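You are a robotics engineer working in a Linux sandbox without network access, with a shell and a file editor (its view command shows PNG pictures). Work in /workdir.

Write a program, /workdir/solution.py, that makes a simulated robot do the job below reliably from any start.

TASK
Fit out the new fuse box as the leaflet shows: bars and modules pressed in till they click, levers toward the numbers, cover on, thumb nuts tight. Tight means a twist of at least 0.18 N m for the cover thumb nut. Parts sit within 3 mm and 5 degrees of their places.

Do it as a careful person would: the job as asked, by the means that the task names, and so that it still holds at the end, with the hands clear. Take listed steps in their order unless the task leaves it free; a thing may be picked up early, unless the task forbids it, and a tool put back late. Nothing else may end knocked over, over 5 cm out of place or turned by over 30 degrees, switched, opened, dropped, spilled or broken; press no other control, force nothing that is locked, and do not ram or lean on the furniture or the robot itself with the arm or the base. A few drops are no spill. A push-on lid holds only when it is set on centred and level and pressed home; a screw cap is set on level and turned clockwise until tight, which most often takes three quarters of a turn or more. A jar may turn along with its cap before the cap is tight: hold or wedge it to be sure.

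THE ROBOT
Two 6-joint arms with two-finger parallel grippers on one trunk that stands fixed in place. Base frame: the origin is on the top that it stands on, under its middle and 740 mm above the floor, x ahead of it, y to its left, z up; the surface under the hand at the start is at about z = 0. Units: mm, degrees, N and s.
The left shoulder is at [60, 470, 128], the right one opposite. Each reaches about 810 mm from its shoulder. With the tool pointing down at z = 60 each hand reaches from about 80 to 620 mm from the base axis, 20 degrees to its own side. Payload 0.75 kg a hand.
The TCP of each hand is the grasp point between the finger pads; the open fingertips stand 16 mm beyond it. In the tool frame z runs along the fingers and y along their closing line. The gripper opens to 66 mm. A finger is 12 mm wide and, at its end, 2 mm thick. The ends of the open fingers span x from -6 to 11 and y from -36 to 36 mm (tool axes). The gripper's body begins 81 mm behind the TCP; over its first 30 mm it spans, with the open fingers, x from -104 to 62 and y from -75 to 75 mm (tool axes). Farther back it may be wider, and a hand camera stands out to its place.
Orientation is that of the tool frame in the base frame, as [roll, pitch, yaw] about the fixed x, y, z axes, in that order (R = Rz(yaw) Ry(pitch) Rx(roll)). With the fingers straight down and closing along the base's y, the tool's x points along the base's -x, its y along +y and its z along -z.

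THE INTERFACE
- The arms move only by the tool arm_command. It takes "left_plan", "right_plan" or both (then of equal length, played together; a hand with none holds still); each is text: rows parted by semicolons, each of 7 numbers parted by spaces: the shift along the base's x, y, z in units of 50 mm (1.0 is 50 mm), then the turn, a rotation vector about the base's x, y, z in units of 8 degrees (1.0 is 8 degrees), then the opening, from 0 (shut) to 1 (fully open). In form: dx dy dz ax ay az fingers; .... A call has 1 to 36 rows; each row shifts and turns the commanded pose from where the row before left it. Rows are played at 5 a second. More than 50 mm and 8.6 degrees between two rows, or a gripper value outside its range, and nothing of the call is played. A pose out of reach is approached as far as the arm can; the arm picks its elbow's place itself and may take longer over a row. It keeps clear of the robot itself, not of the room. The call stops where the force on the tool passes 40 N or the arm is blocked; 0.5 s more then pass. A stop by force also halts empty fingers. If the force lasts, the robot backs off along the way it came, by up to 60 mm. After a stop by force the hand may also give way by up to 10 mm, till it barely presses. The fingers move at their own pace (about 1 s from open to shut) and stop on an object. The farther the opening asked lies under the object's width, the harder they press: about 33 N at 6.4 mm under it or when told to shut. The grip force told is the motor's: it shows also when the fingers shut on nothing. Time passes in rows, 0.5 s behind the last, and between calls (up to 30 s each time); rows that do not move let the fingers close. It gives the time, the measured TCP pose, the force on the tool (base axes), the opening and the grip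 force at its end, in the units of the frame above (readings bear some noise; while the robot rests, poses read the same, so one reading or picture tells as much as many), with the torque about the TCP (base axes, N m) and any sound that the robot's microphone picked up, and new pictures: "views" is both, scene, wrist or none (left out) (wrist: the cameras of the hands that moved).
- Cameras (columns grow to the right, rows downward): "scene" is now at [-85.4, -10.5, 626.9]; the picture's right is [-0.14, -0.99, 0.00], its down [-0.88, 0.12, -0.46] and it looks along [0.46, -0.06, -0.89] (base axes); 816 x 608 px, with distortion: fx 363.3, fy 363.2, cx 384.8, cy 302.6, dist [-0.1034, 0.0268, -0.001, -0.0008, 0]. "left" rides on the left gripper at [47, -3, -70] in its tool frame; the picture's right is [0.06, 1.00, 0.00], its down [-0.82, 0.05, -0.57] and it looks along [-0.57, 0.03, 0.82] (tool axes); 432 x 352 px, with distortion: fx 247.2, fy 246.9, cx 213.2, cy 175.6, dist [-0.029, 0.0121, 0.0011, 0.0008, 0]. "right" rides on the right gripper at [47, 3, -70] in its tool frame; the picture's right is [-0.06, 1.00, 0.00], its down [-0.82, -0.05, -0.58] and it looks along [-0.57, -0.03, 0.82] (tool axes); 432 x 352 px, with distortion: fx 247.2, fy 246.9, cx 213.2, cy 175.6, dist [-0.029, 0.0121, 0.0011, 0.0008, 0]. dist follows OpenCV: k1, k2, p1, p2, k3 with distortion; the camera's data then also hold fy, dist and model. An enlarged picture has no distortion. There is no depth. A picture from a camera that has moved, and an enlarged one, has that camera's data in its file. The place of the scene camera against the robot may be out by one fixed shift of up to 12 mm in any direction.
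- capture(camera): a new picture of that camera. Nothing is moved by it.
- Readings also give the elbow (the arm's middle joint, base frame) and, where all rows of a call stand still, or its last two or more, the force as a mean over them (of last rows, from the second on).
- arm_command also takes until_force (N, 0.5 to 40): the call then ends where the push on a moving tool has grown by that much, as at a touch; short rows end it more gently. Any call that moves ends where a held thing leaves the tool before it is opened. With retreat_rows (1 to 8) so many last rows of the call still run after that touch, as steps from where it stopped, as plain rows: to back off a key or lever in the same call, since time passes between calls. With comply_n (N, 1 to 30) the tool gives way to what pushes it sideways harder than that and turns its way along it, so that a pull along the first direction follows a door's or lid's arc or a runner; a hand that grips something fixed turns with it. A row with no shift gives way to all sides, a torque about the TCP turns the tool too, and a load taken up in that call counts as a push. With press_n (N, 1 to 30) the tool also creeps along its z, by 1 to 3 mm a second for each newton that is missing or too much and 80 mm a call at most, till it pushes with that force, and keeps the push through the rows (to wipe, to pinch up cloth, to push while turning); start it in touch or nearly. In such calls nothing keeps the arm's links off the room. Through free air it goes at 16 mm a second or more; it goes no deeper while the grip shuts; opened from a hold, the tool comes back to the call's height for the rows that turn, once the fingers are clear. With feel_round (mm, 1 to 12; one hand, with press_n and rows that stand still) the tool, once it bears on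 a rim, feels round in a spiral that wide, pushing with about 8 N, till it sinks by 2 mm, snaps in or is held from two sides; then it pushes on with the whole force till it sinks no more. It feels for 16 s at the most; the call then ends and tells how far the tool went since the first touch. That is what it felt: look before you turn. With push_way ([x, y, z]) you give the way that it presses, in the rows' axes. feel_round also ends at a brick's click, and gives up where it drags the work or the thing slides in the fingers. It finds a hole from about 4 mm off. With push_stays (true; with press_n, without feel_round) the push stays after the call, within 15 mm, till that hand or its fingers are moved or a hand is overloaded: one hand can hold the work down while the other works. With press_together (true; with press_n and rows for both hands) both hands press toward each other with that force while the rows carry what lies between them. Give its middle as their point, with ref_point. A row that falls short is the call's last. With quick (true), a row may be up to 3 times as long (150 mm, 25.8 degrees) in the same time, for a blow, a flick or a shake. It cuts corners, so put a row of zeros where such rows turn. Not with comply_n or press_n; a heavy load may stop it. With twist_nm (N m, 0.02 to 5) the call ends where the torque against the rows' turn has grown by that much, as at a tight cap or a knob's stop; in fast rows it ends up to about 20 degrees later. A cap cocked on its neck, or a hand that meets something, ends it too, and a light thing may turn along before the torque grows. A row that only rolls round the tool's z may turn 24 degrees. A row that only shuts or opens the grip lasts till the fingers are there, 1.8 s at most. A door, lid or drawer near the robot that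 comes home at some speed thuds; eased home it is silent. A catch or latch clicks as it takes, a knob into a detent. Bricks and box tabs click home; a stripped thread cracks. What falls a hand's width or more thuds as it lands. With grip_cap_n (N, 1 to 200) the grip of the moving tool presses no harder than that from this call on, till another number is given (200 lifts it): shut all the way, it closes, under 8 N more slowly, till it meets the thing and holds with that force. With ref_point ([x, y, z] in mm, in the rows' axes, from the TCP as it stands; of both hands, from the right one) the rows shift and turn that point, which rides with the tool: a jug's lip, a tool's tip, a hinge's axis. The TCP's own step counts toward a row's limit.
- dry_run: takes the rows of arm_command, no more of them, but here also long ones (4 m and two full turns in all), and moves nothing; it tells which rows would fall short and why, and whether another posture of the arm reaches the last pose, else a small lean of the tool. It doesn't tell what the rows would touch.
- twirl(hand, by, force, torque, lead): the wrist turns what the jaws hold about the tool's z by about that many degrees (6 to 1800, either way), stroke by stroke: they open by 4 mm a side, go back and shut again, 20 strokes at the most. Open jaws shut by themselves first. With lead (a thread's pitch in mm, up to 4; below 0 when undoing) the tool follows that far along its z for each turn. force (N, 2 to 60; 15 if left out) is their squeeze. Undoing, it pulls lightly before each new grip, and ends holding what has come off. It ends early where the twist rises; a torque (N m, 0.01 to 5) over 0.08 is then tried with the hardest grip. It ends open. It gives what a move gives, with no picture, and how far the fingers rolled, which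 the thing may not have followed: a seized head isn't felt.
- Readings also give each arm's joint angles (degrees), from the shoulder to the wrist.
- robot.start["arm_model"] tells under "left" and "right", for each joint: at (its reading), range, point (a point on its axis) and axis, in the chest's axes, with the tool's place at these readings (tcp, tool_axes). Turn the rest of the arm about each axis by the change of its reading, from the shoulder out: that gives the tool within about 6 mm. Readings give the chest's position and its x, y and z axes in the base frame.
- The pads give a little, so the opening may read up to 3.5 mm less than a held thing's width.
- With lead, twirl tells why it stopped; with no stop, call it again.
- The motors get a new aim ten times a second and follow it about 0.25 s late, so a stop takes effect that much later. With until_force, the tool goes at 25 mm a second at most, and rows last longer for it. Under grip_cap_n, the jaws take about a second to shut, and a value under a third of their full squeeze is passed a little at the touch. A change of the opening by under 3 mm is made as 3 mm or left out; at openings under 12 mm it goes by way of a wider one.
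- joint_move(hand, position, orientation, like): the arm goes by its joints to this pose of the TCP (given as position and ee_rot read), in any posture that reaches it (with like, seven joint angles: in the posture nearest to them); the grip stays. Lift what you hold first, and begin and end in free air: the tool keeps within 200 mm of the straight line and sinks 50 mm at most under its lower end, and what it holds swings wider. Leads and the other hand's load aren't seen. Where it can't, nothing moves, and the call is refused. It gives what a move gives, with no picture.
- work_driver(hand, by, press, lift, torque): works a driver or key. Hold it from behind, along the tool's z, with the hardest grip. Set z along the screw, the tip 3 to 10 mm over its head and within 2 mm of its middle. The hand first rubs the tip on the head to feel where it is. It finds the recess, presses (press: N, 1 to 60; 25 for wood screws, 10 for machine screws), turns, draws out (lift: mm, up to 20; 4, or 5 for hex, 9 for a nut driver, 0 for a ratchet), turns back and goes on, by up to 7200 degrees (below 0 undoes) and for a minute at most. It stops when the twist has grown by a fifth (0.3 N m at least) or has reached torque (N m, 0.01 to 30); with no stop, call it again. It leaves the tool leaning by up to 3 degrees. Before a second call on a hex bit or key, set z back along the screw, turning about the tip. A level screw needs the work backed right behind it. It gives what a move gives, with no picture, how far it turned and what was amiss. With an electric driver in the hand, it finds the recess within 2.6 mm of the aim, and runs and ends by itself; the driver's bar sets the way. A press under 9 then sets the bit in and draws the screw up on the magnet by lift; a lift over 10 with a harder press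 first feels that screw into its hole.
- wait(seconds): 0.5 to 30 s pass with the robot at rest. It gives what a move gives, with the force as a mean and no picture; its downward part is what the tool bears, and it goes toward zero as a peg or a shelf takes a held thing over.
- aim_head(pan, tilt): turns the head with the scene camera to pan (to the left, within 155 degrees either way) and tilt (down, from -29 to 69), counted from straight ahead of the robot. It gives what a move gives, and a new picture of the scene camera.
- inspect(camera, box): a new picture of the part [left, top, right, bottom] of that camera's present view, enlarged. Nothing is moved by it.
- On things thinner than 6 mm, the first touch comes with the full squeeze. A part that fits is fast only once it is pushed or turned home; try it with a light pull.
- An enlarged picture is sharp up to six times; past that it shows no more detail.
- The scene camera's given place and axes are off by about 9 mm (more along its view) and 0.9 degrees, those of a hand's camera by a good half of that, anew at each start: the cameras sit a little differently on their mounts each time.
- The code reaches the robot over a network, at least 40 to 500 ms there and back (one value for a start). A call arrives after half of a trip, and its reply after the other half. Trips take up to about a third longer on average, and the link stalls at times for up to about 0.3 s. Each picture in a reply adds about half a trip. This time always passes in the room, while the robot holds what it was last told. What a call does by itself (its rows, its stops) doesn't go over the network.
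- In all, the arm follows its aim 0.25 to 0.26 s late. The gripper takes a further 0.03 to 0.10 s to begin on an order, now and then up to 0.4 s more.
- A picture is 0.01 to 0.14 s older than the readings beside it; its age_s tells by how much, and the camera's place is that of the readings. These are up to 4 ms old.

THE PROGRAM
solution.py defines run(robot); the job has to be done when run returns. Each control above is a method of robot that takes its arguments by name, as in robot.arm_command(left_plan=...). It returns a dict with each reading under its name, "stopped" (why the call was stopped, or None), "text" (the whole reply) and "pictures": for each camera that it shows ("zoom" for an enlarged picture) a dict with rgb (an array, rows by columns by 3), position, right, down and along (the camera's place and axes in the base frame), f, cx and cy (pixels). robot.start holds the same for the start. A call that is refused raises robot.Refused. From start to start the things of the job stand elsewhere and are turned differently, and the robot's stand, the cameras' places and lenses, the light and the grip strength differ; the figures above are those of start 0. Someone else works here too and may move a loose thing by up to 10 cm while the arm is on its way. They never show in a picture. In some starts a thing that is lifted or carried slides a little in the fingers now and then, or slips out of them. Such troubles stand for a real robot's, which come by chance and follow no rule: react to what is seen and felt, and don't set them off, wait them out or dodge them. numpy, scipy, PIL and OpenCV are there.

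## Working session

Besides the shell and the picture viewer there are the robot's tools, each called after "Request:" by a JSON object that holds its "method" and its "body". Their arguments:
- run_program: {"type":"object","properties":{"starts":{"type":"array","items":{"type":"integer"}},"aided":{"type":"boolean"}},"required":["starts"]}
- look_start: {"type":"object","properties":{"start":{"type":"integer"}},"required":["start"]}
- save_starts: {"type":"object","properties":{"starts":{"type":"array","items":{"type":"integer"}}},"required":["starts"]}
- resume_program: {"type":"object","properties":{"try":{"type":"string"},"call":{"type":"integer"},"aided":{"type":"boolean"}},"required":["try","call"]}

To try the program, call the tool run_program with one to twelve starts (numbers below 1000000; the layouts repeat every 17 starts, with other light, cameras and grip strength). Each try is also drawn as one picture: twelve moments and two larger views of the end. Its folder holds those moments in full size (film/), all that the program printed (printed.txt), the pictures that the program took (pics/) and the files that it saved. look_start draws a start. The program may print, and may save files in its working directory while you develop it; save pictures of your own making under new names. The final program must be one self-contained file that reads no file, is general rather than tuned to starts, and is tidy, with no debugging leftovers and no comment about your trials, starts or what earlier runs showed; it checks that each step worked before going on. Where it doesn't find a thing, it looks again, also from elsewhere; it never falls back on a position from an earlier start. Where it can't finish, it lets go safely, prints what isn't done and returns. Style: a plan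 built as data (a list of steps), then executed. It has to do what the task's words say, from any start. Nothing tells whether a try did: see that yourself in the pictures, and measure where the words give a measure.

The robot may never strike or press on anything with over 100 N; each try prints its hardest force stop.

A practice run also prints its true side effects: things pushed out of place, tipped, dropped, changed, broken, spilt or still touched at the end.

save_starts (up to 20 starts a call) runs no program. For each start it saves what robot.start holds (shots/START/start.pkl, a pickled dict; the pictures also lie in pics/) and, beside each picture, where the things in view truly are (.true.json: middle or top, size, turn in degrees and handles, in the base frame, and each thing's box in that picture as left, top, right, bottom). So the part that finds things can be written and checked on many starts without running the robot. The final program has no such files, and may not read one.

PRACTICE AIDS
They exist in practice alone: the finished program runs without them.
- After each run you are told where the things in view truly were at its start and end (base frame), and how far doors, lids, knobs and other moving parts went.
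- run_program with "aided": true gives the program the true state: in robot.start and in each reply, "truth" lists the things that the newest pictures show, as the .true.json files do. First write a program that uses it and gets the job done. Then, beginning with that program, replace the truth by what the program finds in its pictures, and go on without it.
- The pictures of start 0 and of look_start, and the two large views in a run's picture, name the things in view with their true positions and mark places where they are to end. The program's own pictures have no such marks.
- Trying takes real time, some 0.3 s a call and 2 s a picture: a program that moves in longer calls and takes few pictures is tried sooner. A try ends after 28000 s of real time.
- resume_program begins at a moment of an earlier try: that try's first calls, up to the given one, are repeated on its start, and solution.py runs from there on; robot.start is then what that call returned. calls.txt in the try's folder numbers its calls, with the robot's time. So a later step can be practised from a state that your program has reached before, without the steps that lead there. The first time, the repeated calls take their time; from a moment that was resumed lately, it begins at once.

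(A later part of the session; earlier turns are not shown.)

```bash
cd /workdir && cat src/c_parts.py
```

```text
# ---------------------------------------------------------------------------
# The things of the job. The base's x runs along the rail toward slot 10, its y away from the numbers
# ---------------------------------------------------------------------------

SIDES = (-1, 1)
SLOT_PITCH, STUD_X, STUD_Y, HOLDER_X, HOLDER_Y = 18.0, 98.0, -60.0, 46.0, 61.6
FLOOR, RAIL_TOP, BLADE_TOP, HOLDER_FLOOR, HOLDER_TOP, POST_TOP, STUD_TOP = 23.3, 29.0, 32.8, 35.5, 41.0, 71.2, 81.0
FINGER_END, FULL_OPENING = np.array([3.4, 0.0, 16.0]), 66.0
WIDEST_RELEASE = 64.4  # any wider, a bar could wedge between its brass's end and its body's


def base_pieces():
    pieces = [block("wood", -135, 135, -98, 98, 0, 18), block("floor", -114.3, 114.3, -79.2, 79.2, 18, FLOOR),
              *frame("white", 0, 0, (116.9, 81.8), (114.3, 79.2), 18, 38.6),
              block("steel", -100.5, 100.5, -17, 17, FLOOR, RAIL_TOP)]
    pieces += [block("copper", x - 0.5, x + 0.5, 24, 34.8, FLOOR, BLADE_TOP) for x in (np.arange(10) - 4.5) * SLOT_PITCH]
    for side in SIDES:
        x = side * HOLDER_X
        pieces += [block("white", x - 38.2, x + 38.2, HOLDER_Y - 10.7, HOLDER_Y + 10.7, FLOOR, HOLDER_FLOOR),
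                   *frame("white", x, HOLDER_Y, (38.2, 10.7), (35.5, 8.0), HOLDER_FLOOR, HOLDER_TOP),
                   rod("white", side * 104, 60, 6, FLOOR, POST_TOP), rod("white", side * STUD_X, STUD_Y, 7, FLOOR, POST_TOP),
                   rod("brass", side * STUD_X, STUD_Y, 2.9, POST_TOP, STUD_TOP, 12)]
    return pieces


def module_pieces(slots, nose, lever=None):
    """A body on two feet, one of them slit for the blades; on top the nose with its lever and label."""
    w = slots * SLOT_PITCH / 2 - 0.4
    pieces = [block("grey", -w, w, -40.5, 40.5, 10, 44), block(nose, -w, w, -22.5, 22.5, 44, 65.6),
              loft("grey", (0.8 - w, w - 0.8, -40.5, -19.5, 0), (-w, w, -40.5, -17.9, 2.2), (-w, w, -40.5, -17.9, 10))]
    blades = (np.arange(slots) - (slots - 1) / 2) * SLOT_PITCH
    pieces += [loft("grey", (a + 0.8, b - 0.8, 19.5, 40.5, 0), (a, b, 17.9, 40.5, 2.2), (a, b, 17.9, 40.5, 10))
               for a, b in zip([-w, *blades + 1.1], [*blades - 1.1, w])]
    if lever:
        pieces += [loft(lever, (1.9 - w, w - 1.9, -18, -7.6, 65.6), (1.9 - w, w - 1.9, -18, -13, 74)),
                   block("white", 1.4 - w, w - 1.4, 3, 19.1, 65.6, 66.3)]
    return pieces


def bar_pieces(colour):
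    return [loft(colour, (-34, 34, -6, 6, 0), (-35, 35, -7, 7, 1.6), (-35, 35, -7, 7, 18)),
            block("brass", -31, 31, -4, 4, 18, 22.8), *(rod("grey", x, 0, 2.8, 22.8, 23.5, 9) for x in np.arange(-3, 4) * 8.5)]


def cover_pieces():
    return [*frame("white", 0, 0, (121, 86), (118, 83), 0, 41), *frame("white", 0, 0, (121, 86), (91, 23.5), 41, 44),
            block("slate", -45, 45, -59.7, -44, 44, 61.2),
            *(rod("dark", side * STUD_X, STUD_Y, 4, 44, 44.2, 12) for side in SIDES)]


def finger_pieces(opening, padding=0.0, whole=False):
    levels = ((-1.6, 8.4, 0.0, 1.5, 16), (-14.8, 16.2, 3.6, 18.4, -22))
    if whole:
        levels = (levels[0], (-22, 24, 4.0, 28.0, -42), (-22, 24, 4.0, 30.0, -62))
    return [loft("dark", *((x0 - padding, x1 + padding, side * (opening / 2 + inner - padding),
                            side * (opening / 2 + outer + padding), z + padding) for x0, x1, inner, outer, z in levels))
            for side in SIDES]


@lru_cache(maxsize=None)
def fingers(opening):
    """The fingers as they hide things from the hand's camera."""
    return Shape(finger_pieces(opening, 1.5, True))


@lru_cache(maxsize=None)
def finger_cloud(opening):
    return Shape(finger_pieces(opening, whole=True), 7).cloud


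GRIPPER_BODY = Shape([block("dark", -32, 30, -77, 77, -102, -78), block("dark", -107, -32, -26, 26, -135, -88),
                      block("dark", 30, 64, -14, 14, -94, -66), block("dark", -40, 38, -32, 32, -225, -102)], 15)


@dataclass(eq=False)
class Grip:
    """A way to hold a part: the tool's pose in the part's frame."""
    T: np.ndarray
    width: float
    opening: float
    seat_cost: float = np.inf
    pick_cost: float = 0.0
    beside: float = 0.0  # the fingers come down this far off the part, along its z
    spare: bool = False  # the fingers come along their own length, not straight down

    def before(self, T, distance):
        """The tool's pose that far short of this grip on a part at T."""
        return T @ self.T @ shift(z=-distance) if self.spare else raised(T @ shift(z=self.beside) @ self.T, distance)


def grips(end, way, width, opening, **notes):
    """The two grips that bring the fingers' ends to a point, with the tool turned by `way` from straight down."""
    return [Grip(pose(end) @ way @ DOWN @ turn(2, flip) @ pose(-FINGER_END), width, opening, **notes) for flip in (0, 180)]


def module_grips(slots):
    """By the ends of the nose, from above or slanting from either side; when it lies, also by label and underside."""
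    found = []
    for lean in (0, 15, -15, 30, -30, 45, -45, 60, -60, 75, -75, 90, -90):
        sine = np.sin(np.radians(lean))
        end = (-sine * (4.0 if slots == 1 else 1.0), 0, 50.0 + 2.5 * abs(sine) + max(0.0, abs(lean) - 55) / 6)
        found += grips(end, turn(1, lean), 45, 59, seat_cost={0: 0, 15: 8}.get(lean, np.inf))
    for grip in found:
        grip.seat_cost += 1.5 * (grip.T[0, 0] < 0)  # from the neighbour's side the hand's camera sees less
    for side, lean in itertools.product(SIDES, (0, 15, -15, 28, -28)):
        way = turn(1, side * 90) @ turn(2, 90) @ turn(1, lean)
        end = (side * (slots * SLOT_PITCH / 2 - 11.0), 5.0 - 5.0 * way[1, 2], 38.0)
        found += grips(end, way, 56, FULL_OPENING, pick_cost=5)
    return found


def bar_grips():
    """Across the body when it stands; across body and brass when it lies; by the brass's ends to stand it up."""
    found = []
    for lean in (0, 18, -18, 35, -35):
        low = 5.0 * abs(np.sin(np.radians(lean)))
        found += grips((0, 0, 12.5 + low * 0.7), turn(1, lean), 14, 26, seat_cost={0: 0, 18: 8}.get(abs(lean), np.inf))
        for side in SIDES:
            found += grips((0, side * (3.5 - low), 11.5), turn(0, side * 90) @ turn(1, lean), 23, 36)
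    for side, lean in itertools.product(SIDES, (30, 38, 46, 54, 62)):
        sine, cosine = np.sin(np.radians(lean)), np.cos(np.radians(lean))
        found += grips((0, side * (4.5 - 5.0 * cosine), 18.0 + 5.0 * sine), turn(0, side * lean) @ turn(2, 90), 62, 66,
                       beside=4.5)
    return found


def nut_grips():
    """Across the knurl: from above to screw it on, slanting to fetch it from afar."""
    return [grip for yaw in range(0, 180, 30) for lean in (0, 20, -20, 35, -35)
            for grip in grips((0, 0, 4.0 + abs(lean) / 12), turn(2, yaw) @ turn(1, lean), 26, 40, seat_cost=np.inf if lean else 0)]


def cover_grips():
    return [grip for lean in (0, 15, -15, 30, -30)
            for grip in grips((0, -52, 46.0 + abs(lean) / 12), turn(1, lean), 16, 30, seat_cost=abs(lean) / 5)]


ACROSS_X, ACROSS_Y, ACROSS_Z = turn(2, 90), np.eye(4), turn(0, 90)


def module_pinches(slots):
    width = slots * SLOT_PITCH - 1
    pinches = [((0, y, z), ACROSS_X, width) for y, z in ((0, 26), (-28, 12), (28, 12), (-28, 32), (28, 32), (0, 54))]
    for x in (-1, 1) if slots == 1 else (-10, 0, 10):
        pinches += [((x, 0, 56), ACROSS_Y, 45), ((x, 11, 38), ACROSS_Z, 56)]
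        for side in SIDES:
            pinches += [((x, side * 29.2, 3.5), ACROSS_Y, 23), ((x, side * 33, 22), ACROSS_Z, 44)]
    return pinches


BAR_PINCHES = [pinch for x in (-25, -12, 0, 12, 25) for pinch in (((x, 0, 10), ACROSS_Y, 14), ((x, 0, 11.5), ACROSS_Z, 23))]
NUT_PINCHES = [((0, 0, 11.4), turn(2, yaw), 26) for yaw in range(0, 180, 30)]
COVER_PINCHES = [((x, -52, 53), ACROSS_Y, 16) for x in (-25, 0, 25)]


@dataclass(eq=False)
class Kind:
    """A shape, the colour that gives it away, the ways it can rest and be held, and the turns that change nothing.

    A pinch is a place where fingers can close on it: a point, a turn of the closing line, and the width there."""
    shape: Shape
    colour: str
    sides: tuple = (np.eye(4),)
    grips: list = field(default_factory=list)
    pinches: list = field(default_factory=list)
    symmetries: tuple = (0,)
    swing: float = 180.0

    @cached_property
    def spare_grips(self):
        """For awkward places: grips on all its pinches, from every side on which the part itself leaves room."""
        found = []
        for point, closing, width in self.pinches:
            opening = min(width + 10, FULL_OPENING)
            swept = np.vstack([finger_cloud(width + 3), *(finger_cloud(opening) - (0, 0, back) for back in (0, 4, 12, 24))])
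            for angle, depth in itertools.product(range(0, 360, 12), (2, 6)):
                way = closing @ turn(1, angle)
                pair = grips(point - depth * way[:3, 2], way, width, opening, pick_cost=9 - depth / 2, spare=True)
                found += [grip for grip in pair if self.shape.gaps(apply(grip.T, swept)).min() > 0.3]
        return found

    @cached_property
    def rests(self):
        """Its poses on the table, with its middle over the origin."""
        turned = [apply(side, self.shape.vertices) for side in self.sides]
        return np.array([pose(-np.r_[(v.min(0) + v.max(0))[:2] / 2, v[:, 2].min()]) @ side
                         for v, side in zip(turned, self.sides)])

    def rest_of(self, T):
        return self.rests[np.argmax(self.rests[:, 2, :3] @ T[2, :3])]

    def levelled(self, T):
        """The nearest pose in which it rests on the table."""
        between, middle = T @ inverse(self.rest_of(T)), apply(T, self.shape.middle)
        level = turn(2, np.degrees(np.arctan2(between[1, 0] - between[0, 1], between[0, 0] + between[1, 1]))) @ self.rest_of(T)
        return shift(*(middle - apply(level, self.shape.middle))[:2]) @ level

    def lies_flat(self, T):
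        return size(difference(self.levelled(T), T)) < 4.5

    def lookalikes(self, T):
        """The ways in which it could rest in the same place and direction."""
        return [T @ inverse(self.rest_of(T)) @ turn(2, yaw) @ rest for rest in self.rests for yaw in (0, 180)]


def module(slots, nose, lever=None):
    sides = (np.eye(4), turn(1, -90), turn(1, 90))
    return Kind(Shape(module_pieces(slots, nose, lever), 1.5), nose, sides, module_grips(slots), module_pinches(slots))


def bar(colour):
    return Kind(Shape(bar_pieces(colour), 1.2), colour, (np.eye(4), turn(0, 90)), bar_grips(), BAR_PINCHES, (0, 180))


BASE = Kind(Shape(base_pieces(), 2.5), "steel")
LEAFLET_STEPS = Shape([block("white", -half, half, -212, 212, 0, 275 - 2.7 * half) for half in np.arange(7, 100, 5)])
LEAFLET = Kind(Shape([loft("white", (-96.5, 96.5, -210, 210, 0), (-1.5, 1.5, -210, 210, 265))], 6), "white", swing=10.0)
COVER = Kind(Shape(cover_pieces(), 2.5), "slate", grips=cover_grips(), pinches=COVER_PINCHES)
NUT = Kind(Shape([rod("dark", 0, 0, 12.7, 5.8, 17, 24), rod("brass", 0, 0, 7, 0, 5.8)], 1.2), "dark",
           (np.eye(4), turn(0, 90), turn(0, 180)), nut_grips(), NUT_PINCHES, tuple(range(0, 360, 30)))


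@dataclass(eq=False)
class Fastening:
    """How a part comes home. The heights count from its seat."""
    action: str
    over: float  # it passes over the other parts
    stages: tuple  # it is lined up
    guided: float  # it is within its guides
    resting: float  # it bears on its catch, seat or thread
    beside: float = 0.0  # how far aside it comes down, to keep off a neighbour
    dodge: float = 0.0  # how far it moves toward an end that has come down on something
    stroke: int = 0  # how far it is turned with each grip


CLIP = Fastening("click_in", 50, (24, 12), 4.0, 3.0)
FIRST_ON_RAIL = Fastening("click_in", 60, (28, 15), 7.5, 5.0)
NEXT_ON_RAIL = Fastening("click_in", 82, (32, 15), 7.5, 5.0, beside=6.0)
LAY_ON = Fastening("lay_on", 60, (36, 23), 5.0, 0.0, dodge=1.2)
SCREW_ON = Fastening("screw_on", 35, (22, 15), 7.0, 5.5, stroke=180)
PITCH, TWIST = 1.0, 0.25


@dataclass(eq=False)
class Step:
    """One part of the leaflet: its seat on the base, and how it is fastened there."""
    name: str
    kind: Kind
    seat: np.ndarray
    fastening: Fastening

    def within_guides(self, T):
        """Whether the part, at this pose on the base, only has to be fastened."""
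        off = min(difference(T, self.seat @ turn(2, np.array(self.kind.symmetries, float))), key=size)
        return size(off[:2]) < 3.5 and off[2] < self.fastening.guided + 1 and size(off[3:]) < 18


def slot(first, last=None):
    return shift(((first + (last or first)) / 2 - 5.5) * SLOT_PITCH, 0, FLOOR)


PLAN = [
    Step("neutral bar", bar("blue"), shift(-HOLDER_X, HOLDER_Y, HOLDER_FLOOR), CLIP),
    Step("earth bar", bar("green"), shift(HOLDER_X, HOLDER_Y, HOLDER_FLOOR), CLIP),
    Step("main switch", module(2, "red", "dark"), slot(1, 2), FIRST_ON_RAIL),
    Step("earth leakage switch", module(2, "dark", "white"), slot(3, 4), NEXT_ON_RAIL),
    Step("yellow breaker", module(1, "yellow", "dark"), slot(5), NEXT_ON_RAIL),
    Step("blue breaker", module(1, "blue", "dark"), slot(6), NEXT_ON_RAIL),
    Step("orange breaker", module(1, "orange", "dark"), slot(7), NEXT_ON_RAIL),
    Step("green breaker", module(1, "green", "dark"), slot(8), NEXT_ON_RAIL),
    Step("purple breaker", module(1, "purple", "dark"), slot(9), NEXT_ON_RAIL),
    Step("blank module", module(1, "white"), slot(10), NEXT_ON_RAIL),
    Step("cover", COVER, shift(0, 0, POST_TOP - 41), LAY_ON),
    Step("first thumb nut", NUT, shift(-STUD_X, STUD_Y, POST_TOP + 3), SCREW_ON),
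    Step("second thumb nut", NUT, shift(STUD_X, STUD_Y, POST_TOP + 3), SCREW_ON),
]
```

```bash
cd /workdir && cat src/d_vision.py
```

```text
# ---------------------------------------------------------------------------
# Pictures
# ---------------------------------------------------------------------------

def camera_pose(picture):
    axes = np.column_stack([picture["right"], picture["down"], picture["along"]])
    return pose(picture["position"], Rotation.from_matrix(axes).as_matrix())


def tone_of(rgb):
    """Colours on a scale on which a change of light is only a shift."""
    return np.log(np.asarray(rgb, np.float32) + 40.0)


PALETTE = np.array(list(COLOURS.values()), float)


@lru_cache(maxsize=None)
def colour_table(colour):
    """For each cell of the colour cube, how much it looks like a colour in light, in shade or under glare."""
    own, wooden = PALETTE[colour], COLOUR_NAMES[colour] in ("table", "wood")
    looks = [own * light * (1 + warm * (1 - light) * np.array([0.25, 0, -0.35]))
             for light in (0.5, 0.62, 0.75, 0.88, 1.0 if np.ptp(own) < 50 else 0.38) for warm in (0, 1)]
    looks += [own + glare * (250 - own) for glare in np.linspace(0, 0.2 if own.max() < 60 else 0.4, 5)]
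    looks += [np.minimum(own * light, 250) for light in (1.15, 1.3)]
    cells = tone_of(np.stack(np.meshgrid(*[np.arange(43) * 6 + 3] * 3, indexing="ij"), -1))
    vivid = 0.0 if wooden else np.ptp(tone_of(own))
    weights = np.array([[1, 1, 1], [1, 0, -1], [-1, 2, -1]]).T / (0.36, 0.07 + 0.06 * vivid, 0.06 + 0.08 * vivid)
    far = np.min([np.sum(((cells - tone_of(look)) @ weights) ** 2, -1) for look in looks], 0)
    return np.float32(1.0 / (1.0 + (far / 4.0) ** 3))


def sample(image, pixels):
    """Interpolated values of an image at an (n, m, 2) array of pixels; zero outside it."""
    return cv2.remap(image, pixels.astype(np.float32), None, cv2.INTER_LINEAR)


class View:
    """An undistorted picture, with the best guess of where its camera was.

    `things` are always pairs of a shape and its pose."""

    def __init__(self, picture, T=None):
        self.rgb = np.ascontiguousarray(picture["rgb"])
        self.height, self.width = self.rgb.shape[:2]
        self.f, self.centre = picture["f"], np.array([picture["cx"], picture["cy"]])
        self.T = camera_pose(picture) if T is None else T
        self.tone = cv2.GaussianBlur(tone_of(self.rgb), (0, 0), 0.8)
        self.colour_cells = tuple(np.moveaxis(cv2.GaussianBlur(self.rgb, (0, 0), 0.7) // 6, -1, 0))
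        self.maps = {}

    @property
    def eye(self):
        return self.T[:3, 3]

    def project(self, points):
        local = (points - self.eye) @ self.T[:3, :3]
        return self.centre + self.f * local[..., :2] / np.maximum(local[..., 2:], 1.0)

    def rays(self, pixels):
        flat = (np.asarray(pixels, float) - self.centre) / self.f
        return np.concatenate([flat, np.ones(flat.shape[:-1] + (1,))], -1) @ self.T[:3, :3].T

    def on_plane(self, pixels, height):
        rays = self.rays(pixels)
        return self.eye + rays * ((height - self.eye[2]) / np.minimum(rays[..., 2], -1e-3))[..., None]

    def shows(self, pixels, border=3):
        return np.all((pixels > border) & (pixels < np.array([self.width, self.height]) - 1 - border), -1)

    def scale(self, point):
        """Pixels to the millimetre at a point."""
        return self.f / size(point - self.eye)

    def hidden(self, points, things):
        behind = np.zeros(len(points), bool)
        for shape, T in things:
            behind |= ~shape.sees(apply(inverse(T), self.eye), apply(inverse(T), points))
        return behind

    def render(self, pixels, things):
        """For each pixel the thing that it should show (-1 for the table), its colour and its shading."""
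        rays, nearest = self.rays(pixels), np.full(len(pixels), np.inf)
        which, colours, shade = np.full(len(pixels), -1), np.zeros(len(pixels), int), np.ones(len(pixels))
        for index, (shape, T) in enumerate(things):
            depth, plane = shape.cast(apply(inverse(T), self.eye), rays @ T[:3, :3])
            front = depth < nearest
            which[front], nearest[front] = index, depth[front]
            colours[front] = shape.colours[shape.plane_piece[plane[front]]]
            shade[front] = 0.68 + 0.32 * (shape.planes[plane[front], :3] @ T[2, :3])
        return which, colours, shade

    def silhouette(self, things, grow=0):
        mask = np.zeros((self.height, self.width), np.uint8)
        for shape, T in things:
            for vertices, _ in shape.pieces:
                corners = np.clip(self.project(apply(T, vertices)), -1e4, 1e4).round().astype(np.int32)
                cv2.fillConvexPoly(mask, cv2.convexHull(corners), 1)
        return cv2.dilate(mask, np.ones((2 * grow + 1,) * 2, np.uint8)) > 0

    def likeness(self, colour):
        """How much each pixel looks like a colour, from 0 to 1."""
        if colour not in self.maps:
            self.maps[colour] = colour_table(colour)[self.colour_cells]
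        return self.maps[colour]

    @cached_property
    def ground(self):
        """1 where the bare table shows: smooth patches, of which a good part has its colour."""
        x, y = self.slopes(0.5)
        warmth = self.tone[..., 0] - self.tone[..., 2]
        smooth = np.sum(x * x + y * y, -1) < 0.045 ** 2
        smooth &= (self.likeness(0) > 0.3) | ((self.tone.min(-1) > tone_of(150)) & (warmth > -0.04))
        count, patches = cv2.connectedComponents(cv2.erode(np.uint8(smooth), np.ones((2, 2), np.uint8)), connectivity=4)
        areas = np.bincount(patches.ravel(), minlength=count)
        wooden = np.bincount(patches.ravel(), ((self.likeness(0) > 0.5) & (warmth > 0.27)).ravel(), count)
        bare = (wooden > 0.25 * areas) & (areas > 25) & (np.arange(count) > 0)
        return cv2.dilate(np.float32(bare[patches]), np.ones((3, 3), np.uint8))

    def slopes(self, blur):
        if ("slopes", blur) not in self.maps:
            smooth = cv2.GaussianBlur(self.tone, (0, 0), blur)
            self.maps["slopes", blur] = cv2.Sobel(smooth, -1, 1, 0) / 8, cv2.Sobel(smooth, -1, 0, 1) / 8
        return self.maps["slopes", blur]

    def ridges(self, blur):
        """The strength of the edges times the cosine and sine of twice their direction, spread by `blur` pixels."""
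        if ("ridges", blur) not in self.maps:
            x, y = self.slopes(0.3)
            xx, yy, xy = np.sum(x * x, -1), np.sum(y * y, -1), np.sum(x * y, -1)
            double = np.dstack([yy - xx, -2 * xy]) / (xx + yy + 0.03 ** 2)[..., None]
            double = cv2.GaussianBlur(double, (0, 0), blur) * max(1.0, 0.7 * blur)
            self.maps["ridges", blur] = double / np.maximum(size(double), 1.0)[..., None]
        return self.maps["ridges", blur]


# ---------------------------------------------------------------------------
# Fitting a shape to pictures by its edges
# ---------------------------------------------------------------------------

def agreement(step, expected, faint):
    """How much a step in tone looks like an edge with the expected step, from 0 to 1.

    Shadows change the brightness much more than the hue, so only a great step in brightness is relied on."""
    squared, brightness = np.sum(step * step, -1), expected.mean(-1, keepdims=True)
    step = step - 0.45 * step.mean(-1, keepdims=True)
    expected = expected - brightness + 0.55 * (brightness - np.clip(brightness, -0.4, 0.4))
    lean = np.sum(step * expected, -1) / (size(step) + 1e-4) - 0.35 * size(expected)
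    return squared / (squared + faint ** 2) * np.clip(0.75 + lean / 0.18, 0, 1)


class Outline:
    """The edges of a thing that a view should show, and the step in tone across each."""

    def __init__(self, view, shape, T, others=(), most=500):
        points, ways, _ = shape.edges
        index = np.flatnonzero(view.shows(view.project(apply(T, points))))
        index = index[::1 + len(index) // (3 * most)]
        index = index[shape.edges_seen(apply(inverse(T), view.eye), index)]
        index = index[~view.hidden(apply(T, points[index]), others)]
        index = index[np.unique(view.project(apply(T, points[index])) // 3 @ (1, 1000), return_index=True)[1]]
        self.view, self.index, self.local, self.ways = view, index, points[index], ways[index]
        self.place(T)
        sides = np.vstack([self.pixels + 0.7 * self.normals, self.pixels - 0.7 * self.normals])
        _, colours, shade = view.render(sides, [(shape, T), *others])
        self.steps = np.subtract(*tone_of(PALETTE[colours] * shade[:, None]).reshape(2, -1, 3))
        self.offsets = self.strengths = None

    def place(self, T):
        points = apply(T, self.local)
        self.pixels = self.view.project(points)
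        self.along = unit(self.view.project(points + self.ways @ T[:3, :3].T * 0.2) - self.pixels)
        self.normals = self.along[:, ::-1] * (1, -1)

    def search(self, T, reach):
        """Finds the candidate edges within `reach` pixels across each sample."""
        self.place(T)
        steps = np.arange(-reach - 2, reach + 2.01, 0.5)
        line = self.pixels[:, None] + steps[:, None] * self.normals[:, None]
        corner = (self.view.width - 1, self.view.height - 1)
        profile = sum(sample(self.view.tone, np.clip(line + side * self.along[:, None], 0, corner)) for side in (-1.5, 0, 1.5))
        change = (profile[:, 2:] - profile[:, :-2]) / 3
        slope = size(change)
        before, here, after = slope[:, :-4], slope[:, 2:-2], slope[:, 4:]
        peak = (here >= slope[:, 1:-3]) & (here > slope[:, 3:-1])
        self.offsets = steps[3:-3] + np.clip((after - before) / (2 * (2 * here - before - after) + 1e-6), -0.5, 0.5)
        self.strengths = peak * agreement(change[:, 2:-2], self.steps[:, None], 0.04)

    def match(self, T, spread):
        """Distances to the most likely edges, their weights, and the rates by a small move of the thing."""
        points = apply(T, self.local)
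        distance = self.offsets - np.sum((self.view.project(points) - self.pixels) * self.normals, 1)[:, None]
        weight = self.strengths * np.exp(-0.5 * (distance / spread) ** 2)
        best = (np.arange(len(points)), weight.argmax(1))
        local = (points - self.view.eye) @ self.view.T[:3, :3]
        rate = np.c_[self.normals, -np.sum(self.normals * local[:, :2], 1) / local[:, 2]] * self.view.f / local[:, 2:]
        rate = rate @ self.view.T[:3, :3].T
        return distance[best], weight[best], np.c_[rate, np.radians(np.cross(points - T[:3, 3], rate))]


@dataclass
class Fit:
    """A fitted pose, how well it is known, and the share of its edges that were found."""
    T: np.ndarray
    information: np.ndarray
    quality: float
    view: View = None


NO_FIT = Fit(np.eye(4), np.zeros((6, 6)), 0.0)


def fit_edges(view, shape, T, prior, others=(), reaches=(8, 4, 2), expected=None):
    """Moves the shape from T till its edges meet the view's. `prior` weighs the pose `expected` (T unless given)."""
    expected = T if expected is None else expected
    fit = Fit(T, np.zeros((6, 6)), 0.0)
    for stage, reach in enumerate(reaches):
        if stage % 2 == 0:
            outline = Outline(view, shape, T, others)
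        if len(outline.local) < 12:
            break
        outline.search(T, reach)
        for spread in np.geomspace(reach / 1.5, max(reach / 4, 0.8), 4):
            distance, weight, rate = outline.match(T, spread)
            scaled = weight / (0.3 * spread ** 2) / max(1.0, len(weight) / 80.0)
            information = rate.T @ (rate * scaled[:, None])
            pull = rate.T @ (scaled * distance) + prior @ difference(expected, T)
            T = moved(T, np.linalg.solve(information + prior, pull))
            fit = Fit(T, information, float(weight.mean()), view)
    return fit


def hunt(view, shape, T, prior, others=()):
    """The pose near T, within the prior's spread, whose edges agree best with the view; by a narrowing search."""
    outline = Outline(view, shape, T, others, 110)
    if len(outline.local) < 12:
        return T
    normals = outline.normals[None, :, :, None].astype(np.float32)
    factor = np.linalg.cholesky(np.linalg.inv(prior))
    pixels = np.sqrt(np.mean(np.sum(np.square(outline_rates(outline, T) @ factor), 1)))
    blurs = [blur for blur in (6.0, 4.5, 3.0) if blur < pixels / 2] + [2.4, 1.8, 1.4, 1.0, 1.0]
    moves = RANDOM.standard_normal((int(np.clip(100 * pixels, 500, 3000)), 6)) @ factor.T
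    for blur in blurs:
        slopes, seen = view.slopes(blur), view.project(apply(moved(T, moves), outline.local))
        change = sample(slopes[0], seen) * normals[:, :, 0] + sample(slopes[1], seen) * normals[:, :, 1]
        score = agreement(change, outline.steps, 0.07 / blur).mean(1) - 0.002 * np.sum(moves @ prior * moves, 1)
        best = moves[np.argsort(-score)[:16]]
        moves = np.vstack([best, np.repeat(best, 20, 0) + RANDOM.standard_normal((320, 16)) / 8 @ (best - best.mean(0))])
    return moved(T, best[0])


def outline_rates(outline, T):
    outline.search(T, 1)
    return outline.match(T, 1.0)[2]


def as_seen(view, shape, T, others):
    """The shape with only those edges that a view shows well, each just where it shows it."""
    outline, twin = Outline(view, shape, T, others, 2000), copy.copy(shape)
    if len(outline.local):
        outline.search(T, 2)
        distance, weight, rate = outline.match(T, 1.5)
        points = outline.local + (rate[:, :3] * (distance / size(rate[:, :3]) ** 2)[:, None]) @ T[:3, :3]
        if np.sum(weight > 0.35) > 40:
            twin.edges = tuple(values[weight > 0.35] for values in (points, outline.ways, shape.edges[2][outline.index]))
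    return twin


def balanced(shares, amounts):
    """A mean of the colours' shares that is low where one colour is missing, even a rare one."""
    weights = np.sqrt(amounts) + 1e-6
    return np.exp(np.sum(weights * np.log(shares + 0.1), 0) / weights.sum(0)) - 0.1


def colour_match(view, shape, T, others=()):
    """How far the thing's pixels have its colours."""
    corners = view.project(apply(T, shape.vertices))
    pixels = RANDOM.uniform(corners.min(0), corners.max(0), (1500, 2))
    pixels = pixels[view.shows(pixels)]
    which, colours, _ = view.render(pixels, [(shape, T), *others])
    found, amounts = np.unique(colours[which == 0], return_counts=True)
    shares = [sample(view.likeness(colour), pixels[None, (which == 0) & (colours == colour)]).mean() for colour in found]
    return float(balanced(np.array(shares), amounts)) if shares else 0.0


def sight(view, shape, T, prior, others=(), tries=1):
    """Finds the shape near T. Further tries start from the best so far."""
    best = Fit(T, np.zeros((6, 6)), -1.0)
    for attempt in range(tries):
        fit = fit_edges(view, shape, hunt(view, shape, best.T, prior * (1, 3)[attempt % 2], others), prior, others, (4, 2, 2), T)
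        best = max(best, fit, key=lambda fit: fit.quality)
    return best


# ---------------------------------------------------------------------------
# Searching a picture for a thing that rests on the table
# ---------------------------------------------------------------------------

TABLE_LOW, TABLE_HIGH = np.array([-40.0, -1000.0]), np.array([700.0, 1000.0])


def resemblance(view, shape, poses, allowed, blur, with_edges=True):
    """How well the shape matches the colours and edges of the allowed pixels at each of many poses."""
    def mean(values, pixels, among=True):
        usable = sample(allowed, pixels) * among
        amount = np.sum(0.25 * among + 0.75 * usable, 1)
        return np.sum(values * usable, 1) / (amount + 1e-6), amount

    sketch = shape.sketch
    eyes = apply(inverse(poses), view.eye[None])[:, 0]
    side = np.argmax(unit(eyes - shape.middle) @ sketch.directions.T, 1)
    faces, halo = (view.project(apply(poses, points[side])) for points in (sketch.face_points, sketch.halo_points))
    solid = 1 - 0.85 * sample(view.ground, faces)
    shares = [mean(sample(view.likeness(colour), faces) * (1 if COLOUR_NAMES[colour] == "wood" else solid), faces,
                   sketch.face_colours[side] == colour) for colour in np.unique(shape.colours)]
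    score = balanced(*np.swapaxes(shares, 0, 1)) * (0.3 + 0.7 * np.sqrt(mean(sample(view.ground, halo), halo)[0]))
    if not with_edges:
        return score
    pixels = view.project(apply(poses, sketch.edge_points[side]))
    x, y = np.moveaxis(unit(view.project(apply(poses, (sketch.edge_points + sketch.edge_ways)[side])) - pixels), -1, 0)
    ridges = sample(view.ridges(blur), pixels)
    return score * (0.25 + mean(np.maximum(ridges[..., 0] * (x * x - y * y) + ridges[..., 1] * 2 * x * y, -0.2), pixels)[0])


def guesses(view, kind, allowed, effort, heights):
    """Random poses that put the thing's telling colour on pixels of that colour."""
    colour, sketch = COLOUR_NAMES.index(kind.colour), kind.shape.sketch
    rows, columns = np.nonzero(view.likeness(colour) * allowed * (1 - view.ground) > 0.3)
    pixels = np.c_[columns, rows]
    ground = view.on_plane(pixels, kind.shape.high[2] / 2)[:, :2]
    pixels = pixels[np.all((ground > TABLE_LOW) & (ground < TABLE_HIGH), 1)]
    if not len(pixels):
        return np.zeros((0, 4, 4))
    count = effort * min(9000, 600 + 8 * len(pixels))
    pixels = pixels[RANDOM.integers(len(pixels), size=count)]
    poses = turn(2, RANDOM.uniform(-kind.swing, kind.swing, count)) @ kind.rests[RANDOM.integers(len(kind.rests), size=count)]
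    if heights is not None:
        poses = moved(poses, RANDOM.standard_normal((count, 6)) * (0, 0, 0, 1, 1, 1) * RANDOM.uniform(0, 100, (count, 1)))
        lowest = apply(poses, kind.shape.vertices)[..., 2].min(1)
        poses = raised(poses, heights[tuple(cells_of(view.on_plane(pixels, 45.0)).T)] - lowest)
    own = sketch.face_points[sketch.face_colours == colour]
    points = apply(poses, own[RANDOM.integers(len(own), size=count), None])[:, 0]
    return pose(view.on_plane(pixels, points[:, 2]) - points) @ poses


def distinct(kind, poses, scores, count, apart):
    """The best poses, leaving out those that differ from a better one by less than `apart` of the thing's size."""
    marks = apply(poses, np.array([kind.shape.low, kind.shape.high, kind.shape.middle]))
    marks = marks[:, 2 * (len(kind.symmetries) > 2):].reshape(len(poses), -1)
    scores, chosen = scores.copy(), []
    while len(chosen) < count and scores.max() > -1:
        chosen.append(scores.argmax())
        scores[size(marks - marks[chosen[-1]]) < apart * kind.shape.span] = -1
    return poses[chosen]


def search(view, kind, taken, effort=1, heights=None):
    """The most likely poses of a thing, best first, where none of the things taken hides it.

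    It rests on the table; or, given a map of heights, it lies on that in any way."""
    def scores_of(poses, blur, with_edges=True):
        parts = np.array_split(poses, 1 + len(poses) // 2000)
        return np.concatenate([resemblance(view, shape, part, allowed, blur, with_edges) for part in parts])

    shape, allowed = kind.shape, np.float32(~view.silhouette(taken))
    poses = guesses(view, kind, allowed, effort, heights)
    if not len(poses):
        return poses
    blur = max(1.0, round(shape.span * view.scale(poses[:, :3, 3].mean(0)) / 40))
    poses = poses[np.argsort(-scores_of(poses, blur, False))[:3000 * effort]]
    poses = distinct(kind, poses, scores_of(poses, blur), 80 * effort, 0.2)
    tumbled, stride = heights is not None, 0.7 * shape.span
    strides = np.array([stride, stride, stride * tumbled, 150 * tumbled, 150 * tumbled, min(kind.swing, 150)])
    rounds = [(0.06, 60), (0.05, 40), (0.035, 28), (0.025, 18), (0.015, 12), (0.01, 4)]
    for step, survivors in sorted(rounds * (1 + 2 * tumbled), reverse=True):
        middles = pose(apply(poses, shape.middle[None]))
        moves = RANDOM.standard_normal((len(poses), 16, 6)) * step * strides * (np.arange(16) > 0)[:, None]
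        tried = middles @ from_vector(moves) @ inverse(middles) @ poses[:, None]
        scores = scores_of(tried.reshape(-1, 4, 4), blur if step > 0.02 else max(1.0, blur / 2)).reshape(-1, 16)
        poses = distinct(kind, tried[np.arange(len(poses)), scores.argmax(1)], scores.max(1), survivors * effort, 0.15)
    return poses
```

```bash
cd /workdir && cat src/e_arm.py src/f_planning.py
```

```text
# ---------------------------------------------------------------------------
# An arm: its soft joints, the errors of its readings and its camera
# ---------------------------------------------------------------------------

ROW_SHIFT, ROW_TURN, MOST_ROWS = 45.0, 8.2, 36
TUCKED = np.array([0.0, -15.0, 80.0, 0.0, 105.0, 0.0])
STIFFNESS = np.array([3.0, 6.0, 5.0, 2.0, 2.0, 1.0])  # N m per degree


def friction(q):
    """How far each joint trails its aim."""
    return np.array([0.125, 0.0016 * wrist_reach(q), 0.35, 0.13, 0.19, 0.12])


def sag(q):
    """How far each joint hangs beyond its aim."""
    return np.array([0, 0.0023 * wrist_reach(q), 0.5 * np.sin(np.radians(q[1] + q[2])), 0, 0, 0])


def steps_between(a, b, step=ROW_SHIFT, angle=ROW_TURN):
    """Evenly spaced poses after a, up to b."""
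    change = difference(b, a)
    count = int(np.ceil(max(size(change[:3]) / step, size(change[3:]) / angle, 1e-6)))
    return moved(a, np.arange(1, count + 1)[:, None] / count * change)


def joint_steps(shoulder, corners, step=36.0, angle=7.2):
    """Joint angles along straight lines between the corners, evenly spaced in the tool's motion."""
    fine = np.vstack([np.linspace(a, b, 24, endpoint=False) for a, b in zip(corners, corners[1:])] + [corners[-1]])
    poses = tool_pose(shoulder, fine)
    change = difference(poses[1:], poses[:-1])
    effort = np.r_[0, np.cumsum(np.maximum(size(change[:, :3]) / step, size(change[:, 3:]) / angle) + 1e-6)]
    marks = np.linspace(0, effort[-1], int(np.ceil(effort[-1])) + 1)[1:]
    return np.column_stack([np.interp(marks, effort, joint) for joint in fine.T])


class Arm:
    """Poses and joint angles are the true ones, as far as they are known, unless they are called `read`."""

    def __init__(self, robot, hand):
        self.robot, self.hand, self.reply = robot, hand, robot.start
        self.side = 1 if hand == "left" else -1
        self.read_mount = inverse(self.read_pose) @ camera_pose(robot.start["pictures"][hand])
        self.offsets, self.shoulder, self.mount = np.zeros(6), SHOULDERS[hand], self.read_mount
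        self.opening, self.lead = FULL_OPENING, np.zeros(6)
        self.load, self.caught = None, False

    @property
    def read_pose(self):
        rotation = Rotation.from_euler("xyz", self.reply[self.hand + "_ee_rot"], degrees=True)
        return pose(self.reply[self.hand + "_position"], rotation.as_matrix())

    @property
    def joints(self):
        return joints_for(SHOULDERS[self.hand], self.read_pose) + self.offsets

    @property
    def tool(self):
        return tool_pose(self.shoulder, self.joints)

    @property
    def width(self):
        return self.reply[self.hand + "_gripper_width"]

    @property
    def holds(self):
        return abs(self.width - self.load.grip.width + 1) < 4.5

    def take(self, reply):
        """Keeps the readings and minds any click. After a stop the aim is the measured pose."""
        self.reply = reply
        self.caught |= any(line.startswith("heard") and ("snap" in line or "click" in line) for line in reply["text"].splitlines())
        if reply["stopped"]:
            self.lead = sag(self.joints)
        return reply

    def aim(self, q, lead):
        return tool_pose(SHOULDERS[self.hand], q - self.offsets + lead - sag(q))

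    def rows(self, aims):
        """Rows from the present aim through others."""
        corners = [self.aim(self.joints, self.lead), *aims]
        poses = np.vstack([corners[:1]] + [steps_between(a, b) for a, b in zip(corners, corners[1:])])
        return self.still(len(poses) - 1) + np.c_[difference(poses[1:], poses[:-1]) / (50, 50, 50, 8, 8, 8), np.zeros(len(poses) - 1)]

    def still(self, count):
        return np.tile([0, 0, 0, 0, 0, 0, self.opening / FULL_OPENING], (count, 1))

    def play(self, rows, **options):
        for first in range(0, len(rows), MOST_ROWS):
            plan = {self.hand + "_plan": as_text(rows[first:first + MOST_ROWS])}
            if self.take(self.robot.arm_command(**plan, **options))["stopped"]:
                break
        return self.reply

    def follow(self, path, rest=1, touching=False, **options):
        """Goes through a list of joint angles. Each joint's aim leads it by as much as friction holds it back."""
        if joint_margin(path).min() < -8:
            raise Trouble("the place is out of reach")
        last, lead, aims = self.joints, self.lead, []
        for q in path:
            moving = np.abs(q - last) > 0.06
            lead, last = np.where(moving, np.sign(q - last) * friction(q), lead), np.where(moving, q, last)
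            aims.append(self.aim(last, lead))
        if not self.play(np.vstack([self.rows(aims), self.still(rest)]), **options)["stopped"]:
            self.lead = lead + (last - self.joints) * (1.0 if touching else 0.4)
        elif not touching:
            raise Trouble(f"the {self.hand} arm was stopped ({self.reply['stopped']})")
        return self.reply

    def glide(self, *poses, step=25.0, **options):
        """Goes in straight lines through the poses."""
        corners = [self.tool, *poses]
        line = np.vstack([steps_between(a, b, step, 6.0) for a, b in zip(corners, corners[1:])])
        return self.follow(joints_for(self.shoulder, line), **options)

    def reach(self, T, within):
        """Goes straight to a pose nearby, till the fingers' ends are that near it."""
        for _ in range(4):
            off = apply(self.tool, FINGER_END) - apply(T, FINGER_END)
            if size(off * (1, 1, 0.6)) < within and size(difference(T, self.tool)[3:]) < 0.9:
                break
            self.glide(T, rest=2, step=15)
            if size(difference(T, self.tool)[:3]) > 4 and self.reply[self.hand + "_force"][2] > 9:
                raise Trouble("something is in the fingers' way")

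    def bear(self, point, force, shares):
        """Bears straight down at a point, reaching the force by these shares of the change, a row each."""
        q = self.joints
        frames = joint_frames(self.shoulder, q)
        torques = np.array([T[:3, axis] @ np.cross(point - T[:3, 3], (0, 0, -1)) / 1000 for T, axis in zip(frames, JOINT_AXES)])
        lead = np.sign(torques) * friction(q) * (0, 1, 1, 0, 0, 0) * min(force / 4, 1) + force * torques / STIFFNESS
        if not self.play(self.rows([self.aim(q, self.lead + share * (lead - self.lead)) for share in shares]))["stopped"]:
            self.lead = lead + q - self.joints

    def press(self, point, force):
        """Presses straight down at a point for a moment and eases off again."""
        self.bear(point, force, (0.25, 0.5, 0.75, 1, 1))
        self.bear(point, 1.0, (0.5, 1))

    def set_opening(self, opening, **options):
        self.opening = min(opening, FULL_OPENING)
        return self.play(self.still(2), **options)

    def look(self):
        """A view from the hand's camera, and the joint angles read with it."""
        height, width = self.robot.start["pictures"][self.hand]["rgb"].shape[:2]
        picture = self.robot.inspect(camera=self.hand, box=[0, 0, width, height])["pictures"]["zoom"]
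        read = joints_for(SHOULDERS[self.hand], camera_pose(picture) @ inverse(self.read_mount))
        return View(picture, tool_pose(self.shoulder, read + self.offsets) @ self.mount), read


def as_text(rows):
    return ";".join(" ".join(f"{value:.5f}" for value in row) for row in rows)


# ---------------------------------------------------------------------------
# Room to move in
# ---------------------------------------------------------------------------

CELL, MAP_LOW, MAP_SHAPE = 2.5, np.array([-350.0, -1200.0]), (470, 960)
LEVELS = np.r_[0:100:3, 102:320:12, 700]
LEVEL_AT = np.searchsorted(LEVELS, np.arange(701), side="right") - 1
FIXTURES = [(Shape([rod("steel", 0, 0, 52, 0, 40), block("steel", -150, 28, -28, 28, 0, 700)]), np.eye(4)),
            *((Shape([rod("dark", 0, 0, 112, 0, 22), rod("dark", 0, 0, 68, 0, 180)]), shift(*place[:2])) for place in SHOULDERS.values())]


def cells_of(points):
    return np.clip((points[..., :2] - MAP_LOW) / CELL + 0.5, 0, np.array(MAP_SHAPE) - 1).astype(np.int32)


def relief(things):
    """The height of the things over each cell of the table."""
    heights = np.zeros(MAP_SHAPE, np.float32)
    for shape, T in things:
        for vertices, _ in shape.pieces:
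            points = apply(T, vertices)
            cells = cells_of(points)
            low, high = cells.min(0), cells.max(0) + 1
            patch = np.zeros(high - low, np.float32)
            cv2.fillConvexPoly(patch, cv2.convexHull((cells - low)[:, ::-1].copy()), float(points[:, 2].max()))
            heights[low[0]:high[0], low[1]:high[1]] = np.maximum(heights[low[0]:high[0], low[1]:high[1]], patch)
    return heights


class Room:
    """Tells how far points are from all that stands on the table; everything counts as reaching down to it."""

    def __init__(self, heights):
        self.distances = np.zeros((len(LEVELS), *MAP_SHAPE), np.uint8)
        below = np.full(MAP_SHAPE, 200.0, np.float32)
        for index, level in enumerate(LEVELS):
            beside = np.minimum(cv2.distanceTransform(np.uint8(heights <= level), cv2.DIST_L2, 3), 100) * CELL
            below = np.minimum(np.clip(beside - CELL / 2, 0, 200), below + 1.5 * (level - LEVELS[max(index - 1, 0)]))
            self.distances[index] = below

    def round(self, poses, points):
        """For each pose, the least distance of the points that ride with it, and the height of the lowest."""
        points = apply(np.float32(poses), points).astype(np.float32)
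        cells, levels = cells_of(points), LEVEL_AT[np.clip(points[..., 2], 0, 700).astype(np.int32)]
        return self.distances[levels, cells[..., 0], cells[..., 1]].min(-1).astype(float), points[..., 2].min(-1)

    def for_hand(self, tools, opening):
        """The room round the fingers, and round the gripper's body."""
        round_fingers, lowest_finger = self.round(tools, finger_cloud(opening))
        round_body, lowest = self.round(tools, GRIPPER_BODY.cloud)
        return np.where(lowest_finger > 0.5, round_fingers, 0), np.minimum(round_body, 1.5 * lowest)

    def for_forearm(self, shoulder, q):
        return self.round(joint_frames(shoulder, q)[3], np.outer(np.arange(0, 301, 30), (0, 0, 1)))[0] - 38


def passage(arm, room, end):
    """Joint angles for a way to `end` that keeps the hand and its load clear of everything."""
    def clearance(path):
        tools = tool_pose(arm.shoulder, path)
        rooms = [*room.for_hand(tools, max(round(arm.width), round(arm.opening))), room.for_forearm(arm.shoulder, path)]
        if arm.load:
            rooms += room.round(tools @ arm.load.in_hand, arm.load.shape.cloud)
        return np.minimum(np.min(rooms, 0), 3 * joint_margin(path) + 24)

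    def tucked(q, share):
        return q + share * (np.r_[q[0], TUCKED[1:5], q[5]] - q)

    start, shares = arm.joints, (0, 0.2, 0.4, 0.7, 1, 1.3)
    ways = [[start, tucked(start, a), tucked(end, b), end] for a, b in sorted(itertools.product(shares, shares), key=sum)]
    for _ in range(120):
        first, last = tucked(start, RANDOM.uniform(0, 1.2)), tucked(end, RANDOM.uniform(0, 1.2))
        between = tucked(start + RANDOM.uniform(0, 1, 6) * (end - start), 1) + RANDOM.normal(0, 1, 6) * (10, 15, 15, 10, 10, 40)
        ways.append([start, first, between, last, end])
    at_ends, best = clearance(np.array([start, end])), (-np.inf, None)
    for corners in ways:
        path = joint_steps(arm.shoulder, corners, 12.0, 4.0)
        count = np.arange(len(path))
        wanted = np.minimum(28, np.minimum(at_ends[0] + 2 * count, at_ends[1] + 2 * count[::-1]) - 3)
        best = max(best, ((clearance(path) - wanted).min(), corners), key=lambda way: way[0])
        if best[0] >= 0:
            break
    if best[0] < -18:
        raise Trouble(f"there is no free way for the {arm.hand} arm")
    return joint_steps(arm.shoulder, best[1])


# ---------------------------------------------------------------------------
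# Routes: how a part gets to its seat, by way of other places on the table where one grip won't do
# ---------------------------------------------------------------------------

LEG_COST = 12.0


@dataclass
class Leg:
    """One arm takes the part with one grip and brings it to a pose."""
    arm: Arm
    grip: Grip
    to: np.ndarray
    final: bool
    cost: float


def shortfall(value, least, ample):
    """A cost that rises from 0 to 1 as the value sinks from ample to least, and has no end below that."""
    return np.where(value < least, np.inf, np.clip((ample - value) / (ample - least), 0, 1) ** 2)


def grip_costs(arm, grip, poses, room, lift, at_seat=False):
    """How awkward it is for an arm to have this grip on a part at each of the poses."""
    tools, costs = poses @ grip.T, np.full(len(poses), np.inf)
    fine = tools[:, 2, 2] < -0.3
    if fine.any():
        stages = np.array([tools[fine], grip.before(poses[fine], 40), raised(tools[fine], lift)])
        margins = joint_margin(joints_for(arm.shoulder, stages)) + np.array([[0], [2], [2]])
        costs[fine] = 3 * shortfall(margins.min(0), 3, 16)
    fine = np.isfinite(costs)
    if fine.any():
        q = joints_for(arm.shoulder, tools[fine])
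        round_fingers, round_body = room.for_hand(tools[fine], grip.opening)
        if grip.spare:
            round_body = np.minimum(round_body, room.for_hand(grip.before(poses[fine], 40), grip.opening)[1])
        costs[fine] += 8 * shortfall(np.minimum(round_body, room.for_forearm(arm.shoulder, q)), 6, 36)
        costs[fine] += (wrist_reach(q) / 560) ** 4 + (tools[fine, 2, 2] + 1) * 3
        if not at_seat:
            costs[fine] += 6 * shortfall(round_fingers, 1, 14) + grip.pick_cost
    return costs


def resting_places(kind, room, count):
    """Free poses on the table, and the cost of their lack of room."""
    places = RANDOM.uniform((70, -640, 0), (560, 640, 0), (8 * count, 3))
    rests = kind.rests[RANDOM.integers(len(kind.rests), size=len(places)) * (RANDOM.random(len(places)) < 0.75)]
    poses = pose(places) @ turn(2, RANDOM.uniform(0, 360, len(places))) @ rests @ turn(2, RANDOM.choice(kind.symmetries, len(places)))
    costs = 3 * shortfall(room.round(poses, kind.shape.cloud[::2])[0], 10, 35)
    chosen = np.argsort(costs + RANDOM.uniform(0, 3, len(costs)))[:min(count, np.isfinite(costs).sum())]
    return poses[chosen], costs[chosen]


def best_leg(step, start, seat, room, holds, place_count):
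    """The first leg of the best way from the pose `start`. A hold is an arm, a grip and their cost at the start."""
    kind, at_start = step.kind, np.array([cost for _, _, cost in holds])
    seats = seat @ turn(2, np.array(kind.symmetries, float))
    at_seats = np.array([grip_costs(arm, grip, seats, room, step.fastening.over, True) + grip.seat_cost for arm, grip, _ in holds])
    at_seats = np.max([np.roll(at_seats, count, 1) for count in range(1 + step.fastening.stroke * len(seats) // 360)], 0)
    costs, ends = at_seats, seats
    if (at_start + at_seats.min(1)).min() > LEG_COST and place_count:
        places, cramped = resting_places(kind, room, place_count)
        at_places = np.array([grip_costs(arm, grip, places, room, 70) for arm, grip, _ in holds])
        onward = at_seats.min(1)
        for _ in range(4):
            from_place = (at_places + LEG_COST + onward[:, None]).min(0) + cramped
            onward = np.minimum(onward, (at_places + from_place).min(1, initial=np.inf))
        costs, ends = np.hstack([at_seats, at_places + from_place]), np.vstack([seats, places])
    total = at_start[:, None] + costs + size(ends[:, :3, 3] - start[:3, 3]) / 400
    hold, end = np.unravel_index(total.argmin(), total.shape)
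    return Leg(*holds[hold][:2], ends[end], end < len(seats), total[hold, end])


def seating_leg(arms, step, seat, room):
    """The best arm and grip for a part that sits at its seat already."""
    return best_leg(step, seat, seat, room, [(arm, grip, 0.0) for arm, grip in itertools.product(arms, step.kind.grips)], 0)


def route(arms, step, start, seat, room, failed):
    """The next leg for a part at the pose `start`, or else in a hand. `failed` lists grips to be shunned."""
    def holds(choice):
        return [(arm, grip, grip_costs(arm, grip, start[None], room, 45)[0] + 4 * failed.count(grip))
                for arm, grip in itertools.product(arms, choice)]

    held = start is None
    if held:
        hand = next(arm for arm in arms if arm.load)
        start, grip = hand.tool @ hand.load.in_hand, replace(hand.load.grip, T=inverse(hand.load.in_hand))
        usual = [(arm, other, np.inf) for arm, other in itertools.product(arms, step.kind.grips)]
        usual.append((hand, replace(grip, seat_cost=np.inf) if hand.load.askew else grip, 0.0))
    else:
        usual = holds(step.kind.grips)
    leg = best_leg(step, start, seat, room, usual, 450)
    if leg.cost > 4 * LEG_COST:
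        spare = [] if held else [hold for hold in holds(step.kind.spare_grips) if np.isfinite(hold[2])]
        spare.sort(key=lambda hold: hold[2] + RANDOM.uniform(0, 8))
        leg = min(leg, best_leg(step, start, seat, room, usual + spare[:100], 1200), key=lambda leg: leg.cost)
    if not np.isfinite(leg.cost):
        raise Trouble("no grip brings it toward its seat")
    return leg
```

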